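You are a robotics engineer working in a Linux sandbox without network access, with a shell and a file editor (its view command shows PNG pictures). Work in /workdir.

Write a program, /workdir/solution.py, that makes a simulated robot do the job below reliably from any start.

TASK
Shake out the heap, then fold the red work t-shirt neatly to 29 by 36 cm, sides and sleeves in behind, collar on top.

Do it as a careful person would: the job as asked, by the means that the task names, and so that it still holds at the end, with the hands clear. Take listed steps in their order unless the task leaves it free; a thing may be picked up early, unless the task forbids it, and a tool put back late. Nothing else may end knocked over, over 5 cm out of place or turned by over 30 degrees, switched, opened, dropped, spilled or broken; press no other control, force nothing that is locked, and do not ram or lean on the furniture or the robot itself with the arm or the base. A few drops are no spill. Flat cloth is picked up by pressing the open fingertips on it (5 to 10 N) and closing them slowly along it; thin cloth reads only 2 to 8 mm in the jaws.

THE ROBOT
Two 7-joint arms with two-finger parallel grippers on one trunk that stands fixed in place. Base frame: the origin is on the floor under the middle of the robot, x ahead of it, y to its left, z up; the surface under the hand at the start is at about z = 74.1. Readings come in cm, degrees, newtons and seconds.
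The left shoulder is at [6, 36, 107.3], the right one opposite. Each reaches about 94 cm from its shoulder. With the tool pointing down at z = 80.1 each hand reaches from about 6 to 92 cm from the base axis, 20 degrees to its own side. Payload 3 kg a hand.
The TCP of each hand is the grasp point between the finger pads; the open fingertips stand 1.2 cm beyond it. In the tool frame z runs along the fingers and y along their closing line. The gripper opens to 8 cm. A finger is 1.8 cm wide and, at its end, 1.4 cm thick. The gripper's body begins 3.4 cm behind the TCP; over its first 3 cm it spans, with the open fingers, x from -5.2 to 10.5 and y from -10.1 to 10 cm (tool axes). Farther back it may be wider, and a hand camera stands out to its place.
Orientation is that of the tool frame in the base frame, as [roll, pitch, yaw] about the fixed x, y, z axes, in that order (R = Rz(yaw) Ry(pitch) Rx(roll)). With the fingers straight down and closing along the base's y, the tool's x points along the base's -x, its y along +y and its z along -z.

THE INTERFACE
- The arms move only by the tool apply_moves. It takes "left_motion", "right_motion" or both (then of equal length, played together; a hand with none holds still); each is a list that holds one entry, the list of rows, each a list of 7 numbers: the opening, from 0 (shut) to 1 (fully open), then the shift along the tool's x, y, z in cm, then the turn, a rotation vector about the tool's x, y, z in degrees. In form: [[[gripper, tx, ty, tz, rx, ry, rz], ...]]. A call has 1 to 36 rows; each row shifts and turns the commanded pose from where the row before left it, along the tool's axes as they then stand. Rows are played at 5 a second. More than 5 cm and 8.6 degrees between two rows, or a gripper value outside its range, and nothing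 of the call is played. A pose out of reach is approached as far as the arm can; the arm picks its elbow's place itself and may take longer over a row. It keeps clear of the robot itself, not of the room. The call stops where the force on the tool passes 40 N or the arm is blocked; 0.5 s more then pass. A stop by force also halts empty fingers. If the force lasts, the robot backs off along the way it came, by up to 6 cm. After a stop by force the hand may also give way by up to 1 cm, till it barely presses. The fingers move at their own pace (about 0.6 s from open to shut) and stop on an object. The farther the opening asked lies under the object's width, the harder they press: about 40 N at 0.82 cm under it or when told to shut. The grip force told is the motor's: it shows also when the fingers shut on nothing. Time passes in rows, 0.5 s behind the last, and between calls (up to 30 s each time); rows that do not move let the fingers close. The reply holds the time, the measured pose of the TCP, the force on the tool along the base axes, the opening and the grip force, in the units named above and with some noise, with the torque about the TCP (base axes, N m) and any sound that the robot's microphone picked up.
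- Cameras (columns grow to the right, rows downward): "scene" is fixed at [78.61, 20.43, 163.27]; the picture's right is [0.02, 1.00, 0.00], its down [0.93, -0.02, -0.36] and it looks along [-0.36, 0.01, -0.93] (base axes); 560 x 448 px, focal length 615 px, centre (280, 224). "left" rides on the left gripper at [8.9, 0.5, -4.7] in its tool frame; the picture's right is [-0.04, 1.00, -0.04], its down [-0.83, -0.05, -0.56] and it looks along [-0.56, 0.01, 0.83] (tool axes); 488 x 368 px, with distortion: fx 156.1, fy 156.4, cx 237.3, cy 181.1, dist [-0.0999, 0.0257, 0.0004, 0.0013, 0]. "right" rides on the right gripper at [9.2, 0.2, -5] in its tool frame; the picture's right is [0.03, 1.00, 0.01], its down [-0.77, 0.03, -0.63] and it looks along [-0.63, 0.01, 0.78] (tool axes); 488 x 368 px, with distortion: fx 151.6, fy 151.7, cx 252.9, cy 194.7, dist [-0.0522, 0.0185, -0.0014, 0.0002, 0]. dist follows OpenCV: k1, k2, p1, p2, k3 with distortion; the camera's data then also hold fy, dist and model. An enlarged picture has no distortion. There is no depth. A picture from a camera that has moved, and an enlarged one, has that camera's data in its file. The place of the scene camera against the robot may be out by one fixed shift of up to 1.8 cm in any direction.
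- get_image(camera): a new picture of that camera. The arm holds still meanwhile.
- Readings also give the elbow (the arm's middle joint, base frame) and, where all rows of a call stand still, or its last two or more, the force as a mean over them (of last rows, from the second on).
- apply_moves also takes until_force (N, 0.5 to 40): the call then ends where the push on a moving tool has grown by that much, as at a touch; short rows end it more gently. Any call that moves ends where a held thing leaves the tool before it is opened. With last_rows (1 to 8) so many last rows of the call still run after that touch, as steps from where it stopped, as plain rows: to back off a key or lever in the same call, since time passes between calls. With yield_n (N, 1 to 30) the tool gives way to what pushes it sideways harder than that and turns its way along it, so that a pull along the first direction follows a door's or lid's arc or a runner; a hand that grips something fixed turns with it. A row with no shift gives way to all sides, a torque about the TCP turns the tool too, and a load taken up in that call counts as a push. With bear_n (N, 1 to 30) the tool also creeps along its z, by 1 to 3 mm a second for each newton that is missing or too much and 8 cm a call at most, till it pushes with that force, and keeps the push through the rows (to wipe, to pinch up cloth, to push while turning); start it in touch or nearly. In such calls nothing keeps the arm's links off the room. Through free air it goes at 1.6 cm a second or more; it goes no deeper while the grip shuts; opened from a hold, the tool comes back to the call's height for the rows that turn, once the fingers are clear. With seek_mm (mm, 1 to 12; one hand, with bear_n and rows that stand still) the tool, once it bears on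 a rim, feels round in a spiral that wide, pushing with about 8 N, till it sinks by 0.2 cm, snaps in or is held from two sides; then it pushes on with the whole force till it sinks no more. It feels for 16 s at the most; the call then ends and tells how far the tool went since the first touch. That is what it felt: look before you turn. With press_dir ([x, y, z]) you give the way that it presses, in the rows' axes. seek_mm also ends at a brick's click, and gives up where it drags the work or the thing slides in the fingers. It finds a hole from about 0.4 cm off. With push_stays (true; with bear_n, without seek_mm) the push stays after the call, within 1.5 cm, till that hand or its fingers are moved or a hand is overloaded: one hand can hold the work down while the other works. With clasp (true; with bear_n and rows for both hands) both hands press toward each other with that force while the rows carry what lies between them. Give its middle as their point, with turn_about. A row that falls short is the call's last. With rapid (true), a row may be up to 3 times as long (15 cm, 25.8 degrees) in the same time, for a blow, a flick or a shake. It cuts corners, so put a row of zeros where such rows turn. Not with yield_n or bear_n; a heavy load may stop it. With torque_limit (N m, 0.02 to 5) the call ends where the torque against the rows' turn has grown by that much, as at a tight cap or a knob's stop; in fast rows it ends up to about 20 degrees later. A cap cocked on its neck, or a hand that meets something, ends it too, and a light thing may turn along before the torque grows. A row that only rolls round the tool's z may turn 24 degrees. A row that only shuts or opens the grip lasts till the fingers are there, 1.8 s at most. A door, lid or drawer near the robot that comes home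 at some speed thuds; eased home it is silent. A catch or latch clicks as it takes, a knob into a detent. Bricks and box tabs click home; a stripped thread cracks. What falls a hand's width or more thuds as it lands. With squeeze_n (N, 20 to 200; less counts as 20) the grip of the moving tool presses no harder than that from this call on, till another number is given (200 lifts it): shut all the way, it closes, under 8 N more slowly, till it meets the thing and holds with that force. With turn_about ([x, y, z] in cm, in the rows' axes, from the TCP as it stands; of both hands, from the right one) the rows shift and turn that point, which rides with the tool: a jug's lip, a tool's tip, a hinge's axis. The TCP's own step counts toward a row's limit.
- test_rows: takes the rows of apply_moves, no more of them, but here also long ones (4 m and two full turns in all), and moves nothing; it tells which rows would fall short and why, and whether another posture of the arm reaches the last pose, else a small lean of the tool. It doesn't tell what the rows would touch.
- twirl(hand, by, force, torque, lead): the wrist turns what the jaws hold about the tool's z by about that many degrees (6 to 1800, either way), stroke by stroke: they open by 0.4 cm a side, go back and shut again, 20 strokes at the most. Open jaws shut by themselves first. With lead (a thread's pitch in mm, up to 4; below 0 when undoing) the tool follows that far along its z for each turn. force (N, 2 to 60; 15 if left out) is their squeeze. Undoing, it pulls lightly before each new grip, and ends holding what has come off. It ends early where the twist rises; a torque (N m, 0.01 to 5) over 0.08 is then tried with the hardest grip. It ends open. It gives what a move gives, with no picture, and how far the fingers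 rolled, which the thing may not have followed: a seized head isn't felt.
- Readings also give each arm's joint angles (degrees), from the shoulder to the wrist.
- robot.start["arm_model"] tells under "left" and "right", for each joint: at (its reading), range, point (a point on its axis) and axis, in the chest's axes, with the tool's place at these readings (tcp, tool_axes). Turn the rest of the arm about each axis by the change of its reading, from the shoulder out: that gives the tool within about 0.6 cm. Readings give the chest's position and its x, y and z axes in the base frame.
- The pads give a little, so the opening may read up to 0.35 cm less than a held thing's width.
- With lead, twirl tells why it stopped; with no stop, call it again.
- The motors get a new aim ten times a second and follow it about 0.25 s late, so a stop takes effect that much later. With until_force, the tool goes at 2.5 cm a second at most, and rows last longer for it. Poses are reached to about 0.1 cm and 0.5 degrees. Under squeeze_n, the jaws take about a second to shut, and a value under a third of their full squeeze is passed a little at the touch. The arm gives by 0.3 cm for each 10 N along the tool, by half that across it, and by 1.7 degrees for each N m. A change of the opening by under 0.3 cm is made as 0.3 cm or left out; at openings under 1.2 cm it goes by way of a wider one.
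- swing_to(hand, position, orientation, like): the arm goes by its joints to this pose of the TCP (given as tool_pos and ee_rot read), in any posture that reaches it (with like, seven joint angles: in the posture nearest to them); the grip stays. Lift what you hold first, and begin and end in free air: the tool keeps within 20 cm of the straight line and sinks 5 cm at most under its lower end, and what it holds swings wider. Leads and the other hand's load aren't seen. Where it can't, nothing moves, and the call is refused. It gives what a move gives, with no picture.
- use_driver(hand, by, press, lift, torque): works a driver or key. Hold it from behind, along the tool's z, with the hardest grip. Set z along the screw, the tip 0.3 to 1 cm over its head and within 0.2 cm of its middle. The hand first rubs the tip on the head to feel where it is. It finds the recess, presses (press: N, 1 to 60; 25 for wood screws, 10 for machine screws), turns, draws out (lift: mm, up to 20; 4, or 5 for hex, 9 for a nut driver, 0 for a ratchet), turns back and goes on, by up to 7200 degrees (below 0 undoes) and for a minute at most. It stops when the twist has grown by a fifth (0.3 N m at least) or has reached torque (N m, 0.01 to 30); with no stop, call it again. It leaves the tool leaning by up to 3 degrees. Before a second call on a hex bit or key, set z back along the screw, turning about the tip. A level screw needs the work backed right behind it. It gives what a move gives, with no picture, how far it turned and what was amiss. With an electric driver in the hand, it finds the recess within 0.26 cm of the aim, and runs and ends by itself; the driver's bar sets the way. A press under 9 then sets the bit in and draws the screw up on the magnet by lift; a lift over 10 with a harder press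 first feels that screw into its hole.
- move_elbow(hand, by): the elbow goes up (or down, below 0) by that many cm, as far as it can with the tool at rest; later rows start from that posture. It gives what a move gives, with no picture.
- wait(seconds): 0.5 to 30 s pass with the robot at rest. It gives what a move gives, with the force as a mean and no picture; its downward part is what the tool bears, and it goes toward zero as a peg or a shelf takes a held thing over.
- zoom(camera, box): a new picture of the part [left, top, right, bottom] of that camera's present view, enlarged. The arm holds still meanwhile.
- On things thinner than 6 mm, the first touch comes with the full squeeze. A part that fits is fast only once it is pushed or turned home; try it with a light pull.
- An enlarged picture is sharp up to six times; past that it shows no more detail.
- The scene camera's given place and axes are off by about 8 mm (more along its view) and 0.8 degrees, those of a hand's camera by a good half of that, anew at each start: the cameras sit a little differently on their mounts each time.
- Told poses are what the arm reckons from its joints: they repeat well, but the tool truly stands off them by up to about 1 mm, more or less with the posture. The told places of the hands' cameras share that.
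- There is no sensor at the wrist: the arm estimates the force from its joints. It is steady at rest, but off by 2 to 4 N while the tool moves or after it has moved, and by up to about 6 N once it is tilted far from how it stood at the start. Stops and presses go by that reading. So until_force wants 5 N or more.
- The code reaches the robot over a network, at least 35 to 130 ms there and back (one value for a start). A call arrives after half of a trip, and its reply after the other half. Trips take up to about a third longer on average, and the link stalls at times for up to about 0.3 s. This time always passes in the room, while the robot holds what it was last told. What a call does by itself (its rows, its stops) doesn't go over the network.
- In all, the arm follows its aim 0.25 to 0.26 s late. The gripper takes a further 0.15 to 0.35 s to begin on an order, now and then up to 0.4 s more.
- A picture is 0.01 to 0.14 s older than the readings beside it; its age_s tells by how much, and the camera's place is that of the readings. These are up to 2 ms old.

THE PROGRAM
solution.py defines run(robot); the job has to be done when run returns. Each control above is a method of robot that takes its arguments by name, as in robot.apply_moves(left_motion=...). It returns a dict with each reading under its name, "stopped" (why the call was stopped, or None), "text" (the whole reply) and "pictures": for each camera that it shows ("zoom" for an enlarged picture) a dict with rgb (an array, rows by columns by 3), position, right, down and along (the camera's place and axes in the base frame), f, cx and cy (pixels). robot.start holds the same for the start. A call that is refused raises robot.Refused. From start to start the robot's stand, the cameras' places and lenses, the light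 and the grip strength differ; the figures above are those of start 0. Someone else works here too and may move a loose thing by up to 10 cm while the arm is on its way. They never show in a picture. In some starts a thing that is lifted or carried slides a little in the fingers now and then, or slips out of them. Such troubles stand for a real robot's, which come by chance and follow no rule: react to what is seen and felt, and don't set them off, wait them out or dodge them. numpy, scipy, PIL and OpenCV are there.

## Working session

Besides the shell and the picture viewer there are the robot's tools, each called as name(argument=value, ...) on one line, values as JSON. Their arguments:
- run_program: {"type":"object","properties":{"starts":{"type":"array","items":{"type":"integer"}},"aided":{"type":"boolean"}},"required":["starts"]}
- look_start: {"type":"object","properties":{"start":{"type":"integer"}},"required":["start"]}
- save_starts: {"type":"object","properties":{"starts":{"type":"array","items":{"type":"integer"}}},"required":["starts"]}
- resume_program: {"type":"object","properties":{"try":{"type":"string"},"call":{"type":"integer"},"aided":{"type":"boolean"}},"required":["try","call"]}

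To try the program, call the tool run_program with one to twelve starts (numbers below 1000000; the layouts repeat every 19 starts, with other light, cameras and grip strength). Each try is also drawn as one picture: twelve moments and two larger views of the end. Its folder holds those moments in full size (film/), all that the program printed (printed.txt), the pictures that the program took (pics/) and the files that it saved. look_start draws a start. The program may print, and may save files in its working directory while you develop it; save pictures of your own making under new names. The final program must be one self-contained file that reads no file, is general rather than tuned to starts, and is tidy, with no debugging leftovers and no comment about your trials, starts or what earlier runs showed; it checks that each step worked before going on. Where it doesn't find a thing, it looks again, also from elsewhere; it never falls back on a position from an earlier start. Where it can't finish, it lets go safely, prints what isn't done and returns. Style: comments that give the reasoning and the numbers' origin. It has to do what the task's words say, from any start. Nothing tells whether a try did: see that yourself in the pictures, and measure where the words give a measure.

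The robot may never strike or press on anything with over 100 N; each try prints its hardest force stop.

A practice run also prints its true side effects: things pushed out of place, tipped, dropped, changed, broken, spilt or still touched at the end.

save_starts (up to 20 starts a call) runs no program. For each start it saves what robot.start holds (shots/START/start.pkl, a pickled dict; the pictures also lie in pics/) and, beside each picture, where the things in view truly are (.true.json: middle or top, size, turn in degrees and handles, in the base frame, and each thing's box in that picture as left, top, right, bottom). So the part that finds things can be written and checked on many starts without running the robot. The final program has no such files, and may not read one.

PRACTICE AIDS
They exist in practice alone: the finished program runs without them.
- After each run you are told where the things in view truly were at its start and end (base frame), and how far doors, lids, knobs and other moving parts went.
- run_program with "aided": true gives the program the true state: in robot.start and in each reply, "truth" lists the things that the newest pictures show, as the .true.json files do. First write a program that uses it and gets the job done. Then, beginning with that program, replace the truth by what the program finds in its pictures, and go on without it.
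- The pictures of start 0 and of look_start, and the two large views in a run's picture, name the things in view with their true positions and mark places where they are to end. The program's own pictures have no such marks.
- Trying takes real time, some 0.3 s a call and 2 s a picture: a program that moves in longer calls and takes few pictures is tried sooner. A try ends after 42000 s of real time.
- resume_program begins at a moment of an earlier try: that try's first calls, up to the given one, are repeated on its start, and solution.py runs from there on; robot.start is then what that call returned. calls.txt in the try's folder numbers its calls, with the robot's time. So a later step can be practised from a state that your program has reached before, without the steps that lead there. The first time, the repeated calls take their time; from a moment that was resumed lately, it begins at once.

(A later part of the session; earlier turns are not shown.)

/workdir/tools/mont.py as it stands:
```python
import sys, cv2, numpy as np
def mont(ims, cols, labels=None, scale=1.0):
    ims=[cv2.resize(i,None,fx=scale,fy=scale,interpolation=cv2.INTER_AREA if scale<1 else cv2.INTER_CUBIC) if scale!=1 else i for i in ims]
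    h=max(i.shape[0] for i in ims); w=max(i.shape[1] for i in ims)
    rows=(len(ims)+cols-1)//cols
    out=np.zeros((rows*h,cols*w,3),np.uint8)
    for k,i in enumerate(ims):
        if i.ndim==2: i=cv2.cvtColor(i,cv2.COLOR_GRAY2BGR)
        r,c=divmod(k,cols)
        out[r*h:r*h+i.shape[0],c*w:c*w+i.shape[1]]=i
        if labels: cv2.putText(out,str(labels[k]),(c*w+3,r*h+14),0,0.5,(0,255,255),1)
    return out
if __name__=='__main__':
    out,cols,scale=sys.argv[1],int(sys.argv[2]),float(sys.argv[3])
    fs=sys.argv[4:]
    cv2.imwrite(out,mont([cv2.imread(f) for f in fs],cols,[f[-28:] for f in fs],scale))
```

run_program(starts=[0,1,3,4,5,7,8,10,11,13,17,18], aided=true)

```text
start 0: the program ran to its end; ended at 362 s after 132 calls; force stops 0; side effects: none; picture: runs/012_start0/film.png
truly, at the start (base frame, cm): red work t-shirt middle [66.4, 26.1, 77.9], its own corners (two of the hem, then the upper outer ends) [[67.4, 33.2, 74.3], [67.1, 23.2, 74.3], [48.3, 28.9, 74.2], [73.8, 30.1, 74.2]], the middle of its top edge [60.5, 19.2, 74.3], 14% lying open
truly, at the end (base frame, cm): red work t-shirt middle [58.9, 10.9, 75.3], its own corners (two of the hem, then the upper outer ends) [[43.3, 9.0, 74.9], [43.5, 22.7, 74.3], [52.7, 13.7, 75.1], [60.0, 11.0, 74.2]], the middle of its top edge [41.4, 8.0, 75.8], 28% lying open
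real 3341

start 1: the program ran to its end; ended at 272 s after 94 calls; force stops 0; side effects: none; picture: runs/012_start1/film.png
truly, at the start (base frame, cm): red work t-shirt middle [62.9, 23.5, 78.0], its own corners (two of the hem, then the upper outer ends) [[63.1, 14.1, 74.0], [61.1, 24.7, 73.8], [74.9, 14.7, 74.8], [56.6, 17.0, 73.7]], the middle of its top edge [66.7, 34.2, 74.1], 12% lying open
truly, at the end (base frame, cm): red work t-shirt middle [57.5, 6.8, 75.0], its own corners (two of the hem, then the upper outer ends) [[48.9, -1.6, 74.6], [59.0, 6.3, 73.8], [49.2, 6.2, 73.7], [55.1, 7.8, 76.6]], the middle of its top edge [39.6, 9.0, 73.8], 30% lying open
real 2450

start 3: the program ran to its end; ended at 363 s after 132 calls; force stops 0; side effects: none; picture: runs/012_start3/film.png
truly, at the start (base frame, cm): red work t-shirt middle [65.1, 18.0, 78.3], its own corners (two of the hem, then the upper outer ends) [[64.5, 8.6, 74.2], [63.4, 19.3, 74.0], [76.3, 8.2, 75.1], [58.2, 12.1, 74.0]], the middle of its top edge [69.8, 28.4, 74.3], 12% lying open
truly, at the end (base frame, cm): red work t-shirt middle [59.6, 5.8, 75.3], its own corners (two of the hem, then the upper outer ends) [[61.6, 7.5, 74.0], [44.8, 16.3, 74.1], [51.0, 17.2, 74.8], [57.9, 7.2, 74.5]], the middle of its top edge [40.5, 5.1, 74.1], 28% lying open
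real 3188

start 4: the program ran to its end; ended at 310 s after 123 calls; force stops 0; side effects: none; picture: runs/012_start4/film.png
truly, at the start (base frame, cm): red work t-shirt middle [61.9, 14.3, 78.0], its own corners (two of the hem, then the upper outer ends) [[63.7, 6.4, 74.2], [65.6, 17.3, 74.2], [70.2, 7.1, 74.2], [56.6, 10.0, 74.1]], the middle of its top edge [70.7, 26.9, 74.4], 14% lying open
truly, at the end (base frame, cm): red work t-shirt middle [46.4, 19.7, 74.8], its own corners (two of the hem, then the upper outer ends) [[45.0, 64.4, 74.6], [69.5, 28.0, 75.7], [32.3, -14.3, 75.2], [68.6, 24.2, 74.1]], the middle of its top edge [46.0, -4.9, 74.2], 45% lying open
real 3567

start 5: the program ran to its end; ended at 265 s after 93 calls; force stops 0; side effects: none; picture: runs/012_start5/film.png
truly, at the start (base frame, cm): red work t-shirt middle [60.0, 32.1, 78.6], its own corners (two of the hem, then the upper outer ends) [[61.0, 40.0, 74.9], [64.6, 34.5, 75.0], [49.0, 41.7, 76.0], [68.0, 42.7, 74.9]], the middle of its top edge [60.0, 23.5, 75.2], 14% lying open
truly, at the end (base frame, cm): red work t-shirt middle [53.7, 16.9, 75.9], its own corners (two of the hem, then the upper outer ends) [[36.7, 7.5, 75.0], [38.0, 20.8, 74.9], [46.1, 14.6, 74.9], [54.8, 19.4, 76.0]], the middle of its top edge [37.0, 13.1, 76.0], 29% lying open
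real 2474

start 7: the program ran to its end; ended at 449 s after 154 calls; force stops 0; side effects: none; picture: runs/012_start7/film.png
truly, at the start (base frame, cm): red work t-shirt middle [59.1, 30.7, 78.5], its own corners (two of the hem, then the upper outer ends) [[60.4, 21.4, 74.4], [57.2, 31.7, 74.3], [72.1, 23.4, 75.3], [53.6, 23.5, 74.2]], the middle of its top edge [61.6, 41.8, 74.5], 12% lying open
truly, at the end (base frame, cm): red work t-shirt middle [56.6, 14.9, 75.6], its own corners (two of the hem, then the upper outer ends) [[41.1, 6.8, 74.6], [54.6, 15.7, 74.2], [49.8, 15.6, 74.2], [52.9, 12.0, 76.8]], the middle of its top edge [37.3, 13.6, 74.3], 31% lying open
real 3671

start 8: the program ran to its end; ended at 358 s after 125 calls; force stops 0; side effects: none; picture: runs/012_start8/film.png
truly, at the start (base frame, cm): red work t-shirt middle [64.4, 26.8, 78.3], its own corners (two of the hem, then the upper outer ends) [[64.0, 36.2, 74.2], [66.2, 25.7, 74.0], [52.2, 35.3, 75.0], [70.6, 33.4, 74.0]], the middle of its top edge [60.8, 16.0, 74.3], 12% lying open
truly, at the end (base frame, cm): red work t-shirt middle [54.2, 12.4, 75.1], its own corners (two of the hem, then the upper outer ends) [[40.7, 1.8, 74.9], [39.0, 21.0, 74.0], [50.0, 10.9, 74.0], [50.9, 14.3, 74.4]], the middle of its top edge [36.6, 11.6, 74.3], 29% lying open
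real 3193

start 10: the program ran to its end; ended at 442 s after 158 calls; force stops 0; side effects: none; picture: runs/012_start10/film.png
truly, at the start (base frame, cm): red work t-shirt middle [52.4, 36.6, 77.5], its own corners (two of the hem, then the upper outer ends) [[46.0, 41.0, 74.0], [51.5, 30.6, 74.8], [41.0, 39.4, 74.9], [61.8, 49.8, 73.7]], the middle of its top edge [57.1, 29.7, 73.9], 15% lying open
truly, at the end (base frame, cm): red work t-shirt middle [48.2, 34.0, 74.1], its own corners (two of the hem, then the upper outer ends) [[34.2, -1.8, 74.8], [63.7, 2.4, 73.8], [76.2, 49.4, 73.7], [32.3, 51.8, 74.2]], the middle of its top edge [43.4, 62.5, 73.8], 80% lying open
real 3936

start 11: the program ran to its end; ended at 360 s after 123 calls; force stops 0; side effects: none; picture: runs/012_start11/film.png
truly, at the start (base frame, cm): red work t-shirt middle [66.0, 22.7, 78.3], its own corners (two of the hem, then the upper outer ends) [[66.3, 32.0, 74.3], [67.7, 21.4, 74.1], [54.5, 32.0, 75.1], [72.7, 28.8, 74.0]], the middle of its top edge [61.7, 12.1, 74.4], 12% lying open
truly, at the end (base frame, cm): red work t-shirt middle [56.6, 6.6, 75.4], its own corners (two of the hem, then the upper outer ends) [[39.6, 1.4, 74.6], [54.5, 8.8, 74.1], [50.1, 6.3, 74.4], [55.8, 7.1, 76.1]], the middle of its top edge [38.0, 8.1, 74.1], 30% lying open
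real 3227

start 13: the program ran to its end; ended at 312 s after 131 calls; force stops 0; side effects: none; picture: runs/012_start13/film.png
truly, at the start (base frame, cm): red work t-shirt middle [56.9, 38.6, 77.0], its own corners (two of the hem, then the upper outer ends) [[58.2, 25.9, 73.8], [53.5, 35.9, 73.6], [66.9, 38.7, 73.7], [50.2, 27.9, 73.5]], the middle of its top edge [51.9, 51.2, 73.5], 15% lying open; black lamp holder middle [53.6, 87.5, 76.4], turned -82.0 degrees
truly, at the end (base frame, cm): red work t-shirt middle [40.2, 37.4, 74.5], its own corners (two of the hem, then the upper outer ends) [[37.3, -2.7, 74.4], [63.3, 33.5, 74.7], [29.9, 76.6, 74.2], [54.7, 17.3, 74.2]], the middle of its top edge [50.1, 52.8, 74.0], 38% lying open
real 3363

start 17: the program ran to its end; ended at 356 s after 131 calls; force stops 0; side effects: none; picture: runs/012_start17/film.png
truly, at the start (base frame, cm): red work t-shirt middle [63.7, 19.2, 78.4], its own corners (two of the hem, then the upper outer ends) [[61.0, 8.2, 74.9], [59.6, 19.2, 74.6], [74.8, 12.7, 75.8], [54.1, 12.0, 74.6]], the middle of its top edge [65.9, 30.0, 74.8], 13% lying open
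truly, at the end (base frame, cm): red work t-shirt middle [54.7, 4.4, 75.8], its own corners (two of the hem, then the upper outer ends) [[37.1, 4.3, 75.0], [53.7, 6.0, 74.7], [45.8, 4.5, 74.6], [56.8, 8.5, 76.5]], the middle of its top edge [36.6, 3.9, 75.5], 28% lying open
real 3378

start 18: the program ran to its end; ended at 334 s after 126 calls; force stops 0; side effects: none; picture: runs/012_start18/film.png
truly, at the start (base frame, cm): red work t-shirt middle [54.7, 36.7, 77.4], its own corners (two of the hem, then the upper outer ends) [[56.8, 27.5, 73.4], [52.7, 37.5, 73.2], [68.2, 30.5, 74.2], [49.8, 29.1, 73.1]], the middle of its top edge [56.3, 48.0, 73.5], 12% lying open
truly, at the end (base frame, cm): red work t-shirt middle [38.4, 40.6, 74.3], its own corners (two of the hem, then the upper outer ends) [[35.6, 0.4, 73.7], [63.0, 36.5, 74.0], [29.1, 79.2, 73.5], [41.3, 16.6, 74.9]], the middle of its top edge [45.2, 53.6, 73.2], 35% lying open
real 3183
```

```bash
cd /workdir && python tools/story.py 0.62 runs/012_start{0,1,3,4,5,7} && cp view/a.png view/a1.png && python tools/story.py 0.62 runs/012_start{8,10,11,13,17,18}
```

```text
012_start0 m2.29 | rope | L63.8 | stretch | m0.63 | rope | L78.0 | stretch | m0.27 | spread | m0.24 | spread | half_fold | tuck 1 | tuck -1
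012_start1 m2.26 | rope | L75.5 | stretch | m0.37 | spread | half_fold | tuck 1 | tuck -1
012_start3 m2.33 | rope | L76.2 | stretch | m0.32 | rope | L76.5 | stretch | m0.39 | spread | m0.27 | spread | half_fold | tuck 1 | tuck -1
012_start4 m2.28 | rope | MISHAP stopped in row 4 (left hand): the held thing left the | m2.19 | rope | L69.5 | stretch | m1.45 | rope | L75.5 | stretch | m0.69 | rope | L77.8 | stretch | m0.92 | rope | L76.5 | stretch
012_start5 m2.58 | rope | L71.8 | stretch | m0.46 | spread | half_fold | tuck 1 | tuck -1
012_start7 m2.37 | rope | L72.5 | stretch | m0.97 | spread | m0.57 | spread | m0.6 | spread | m0.45 | spread | m0.36 | spread | half_fold | tuck 1 | tuck -1
012_start8 m2.35 | rope | L69.0 | stretch | m0.6 | spread | m1.06 | spread | m0.19 | spread | half_fold | tuck 1 | tuck -1
012_start10 m2.24 | rope | L70.5 | stretch | m0.75 | rope | L78.0 | stretch | m0.47 | rope | L75.5 | stretch | m0.83 | spread | m0.77 | spread | m0.33 | spread | m0.45 | spread | m0.37 | spread
012_start11 m2.4 | rope | L67.8 | stretch | m0.35 | spread | m1.15 | spread | m0.52 | spread | half_fold | tuck 1 | tuck -1
012_start13 m2.56 | rope | L43.0 | rope | MISHAP the left hand holds no cloth | m0.75 | rope | L73.5 | stretch | m0.72 | rope | L72.0 | stretch | m1.29 | rope | L77.5 | stretch | m0.37 | rope | L75.2 | stretch
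012_start17 m2.39 | rope | L43.0 | rope | L74.2 | stretch | m0.95 | rope | L80.0 | stretch | m0.32 | spread | half_fold | tuck 1 | tuck -1
012_start18 m2.32 | rope | L75.2 | stretch | m0.31 | spread | half_fold | tuck 1 | MISHAP stopped in row 4 (left hand): the held thing left the | m2.19 | rope | L78.2 | stretch | m0.7 | rope | L75.5 | stretch
```

View /workdir/view/a1.png

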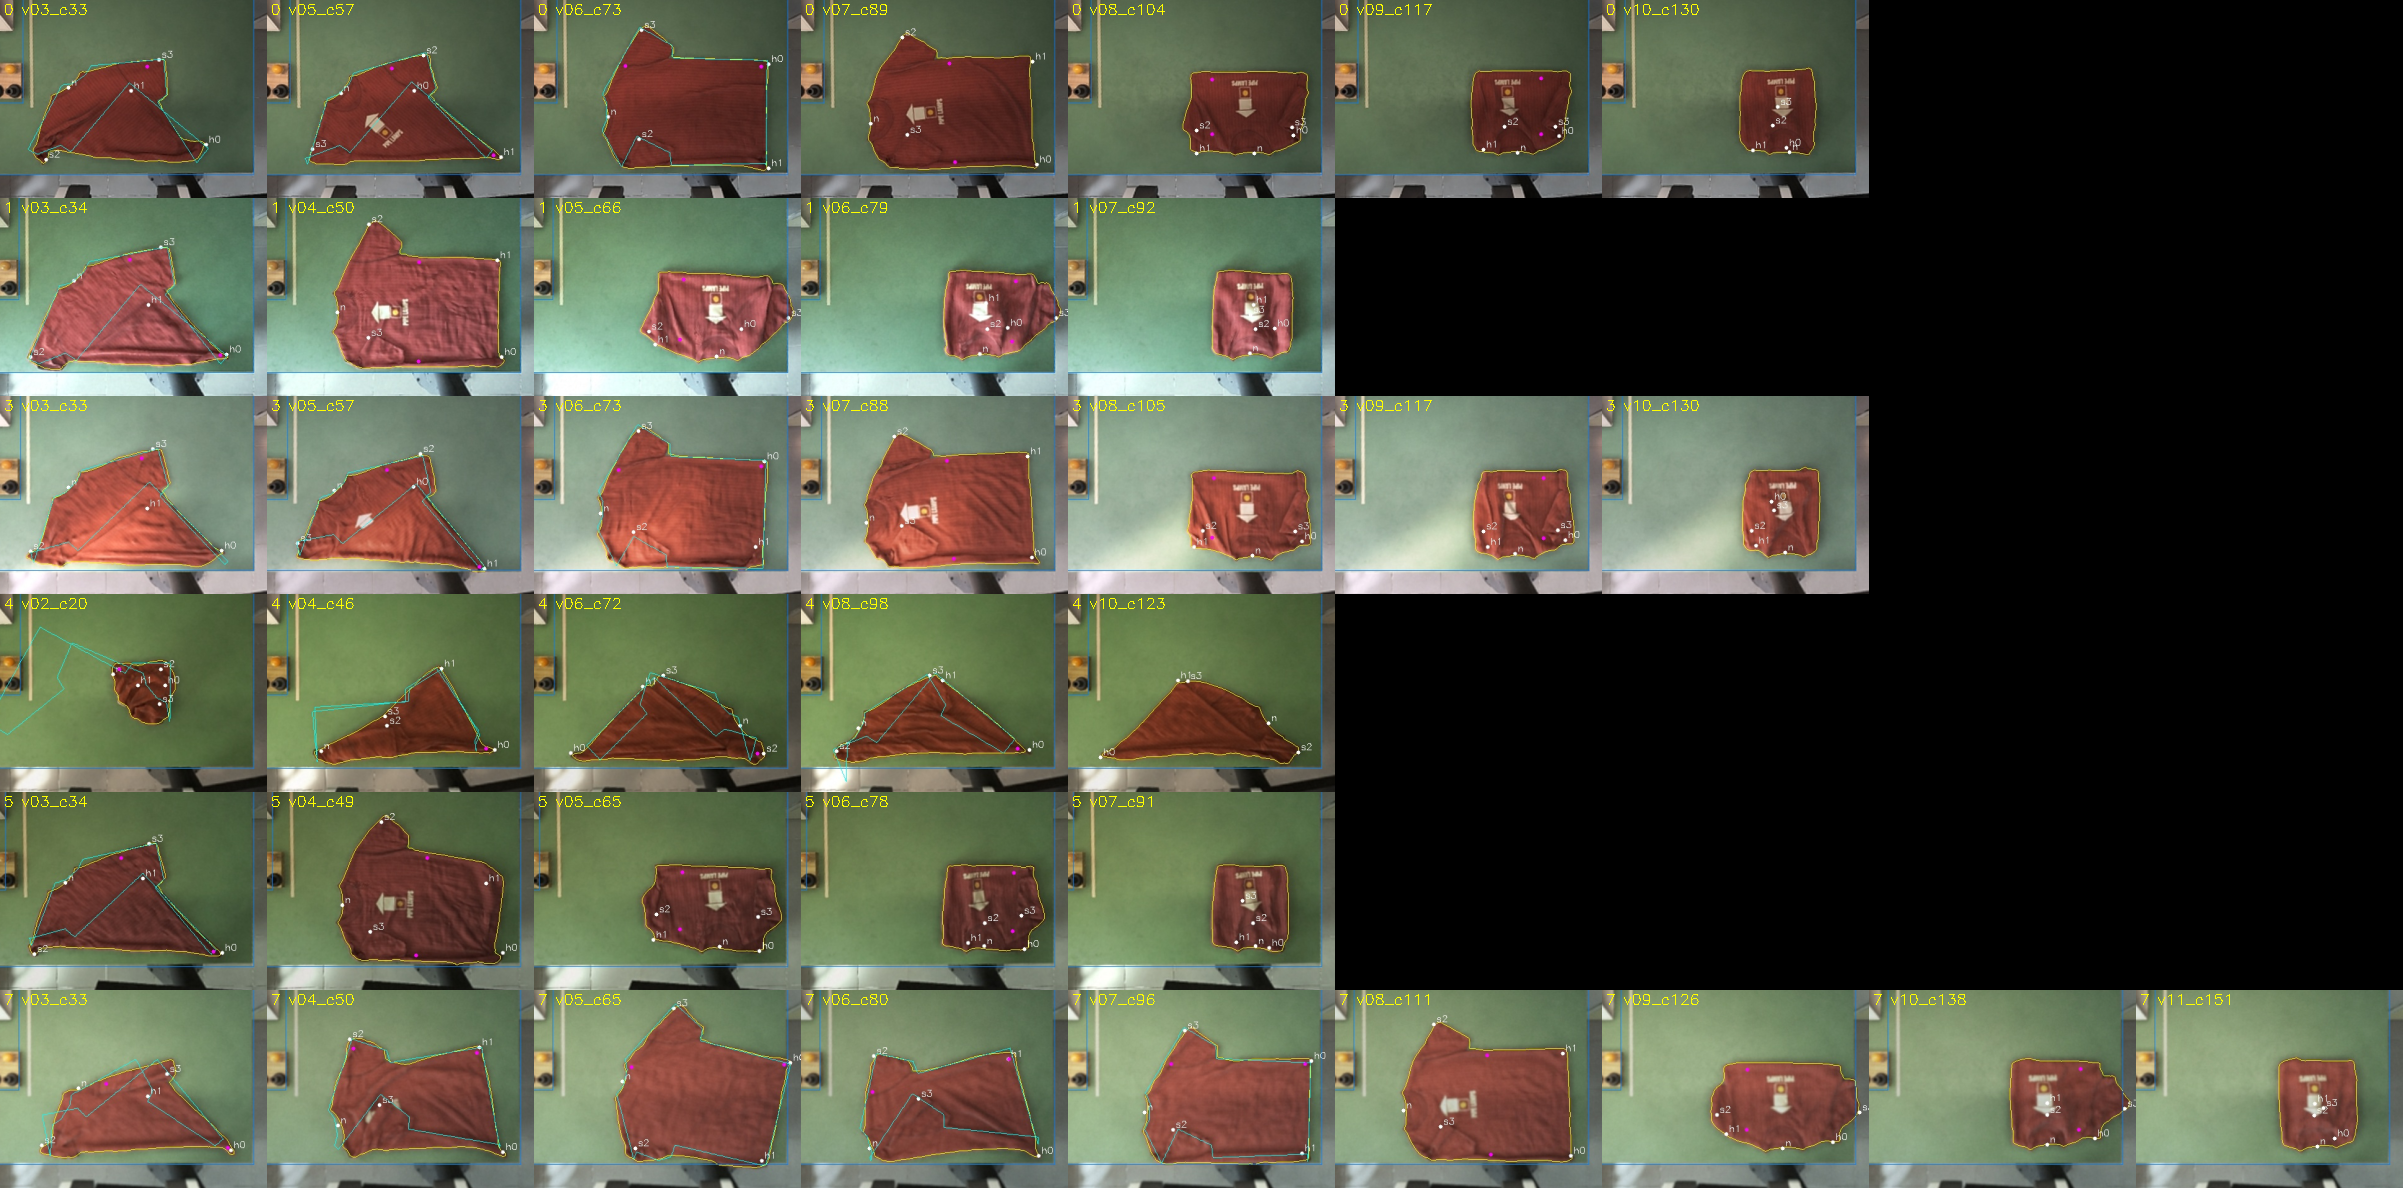

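View /workdir/view/a.png

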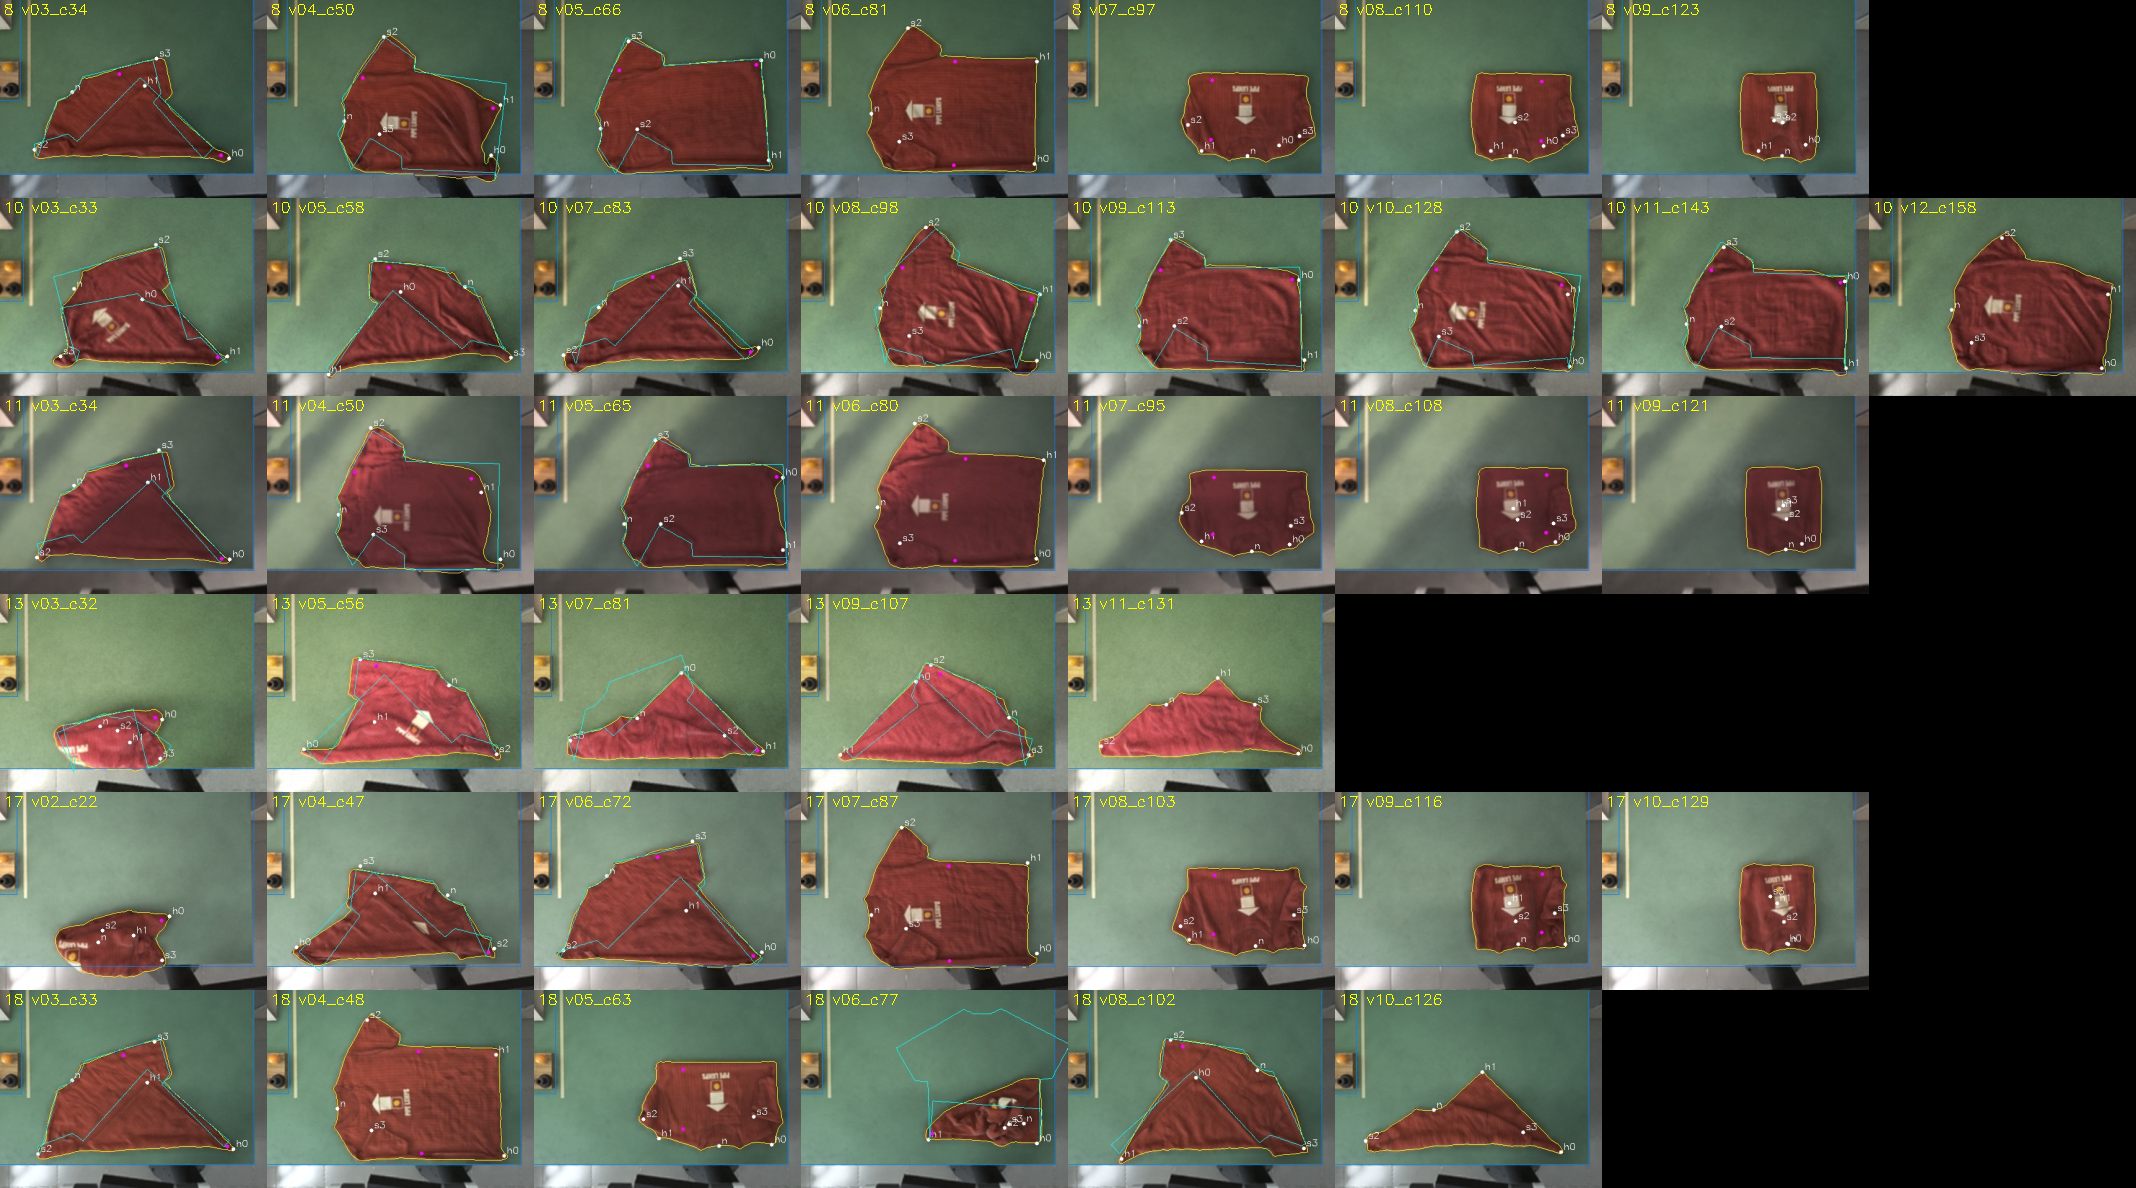

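```bash
cd /workdir && ls && ls runs | tail -30 && wc -l src/*.py && cat build.sh
```

```text
__pycache__
build.sh
exp
pics
runs
shots
solution.py
src
start0
tools
view
010_start16
010_start2
010_start3
010_start6
010_start8
010_start9
011_start0
011_start1
011_start10
011_start12
011_start14
011_start15
011_start16
011_start2
011_start3
011_start6
011_start8
011_start9
012_start0
012_start1
012_start10
012_start11
012_start13
012_start17
012_start18
012_start3
012_start4
012_start5
012_start7
012_start8
  262 src/a_core.py
  116 src/b_eyes.py
  104 src/c_shirt.py
  450 src/d_job.py
   73 src/z_debug.py
 1005 total
#!/bin/sh
cd /workdir && cat src/a_core.py src/b_eyes.py src/c_shirt.py src/d_job.py "$@" src/z_debug.py > solution.py && python -m py_compile solution.py
```

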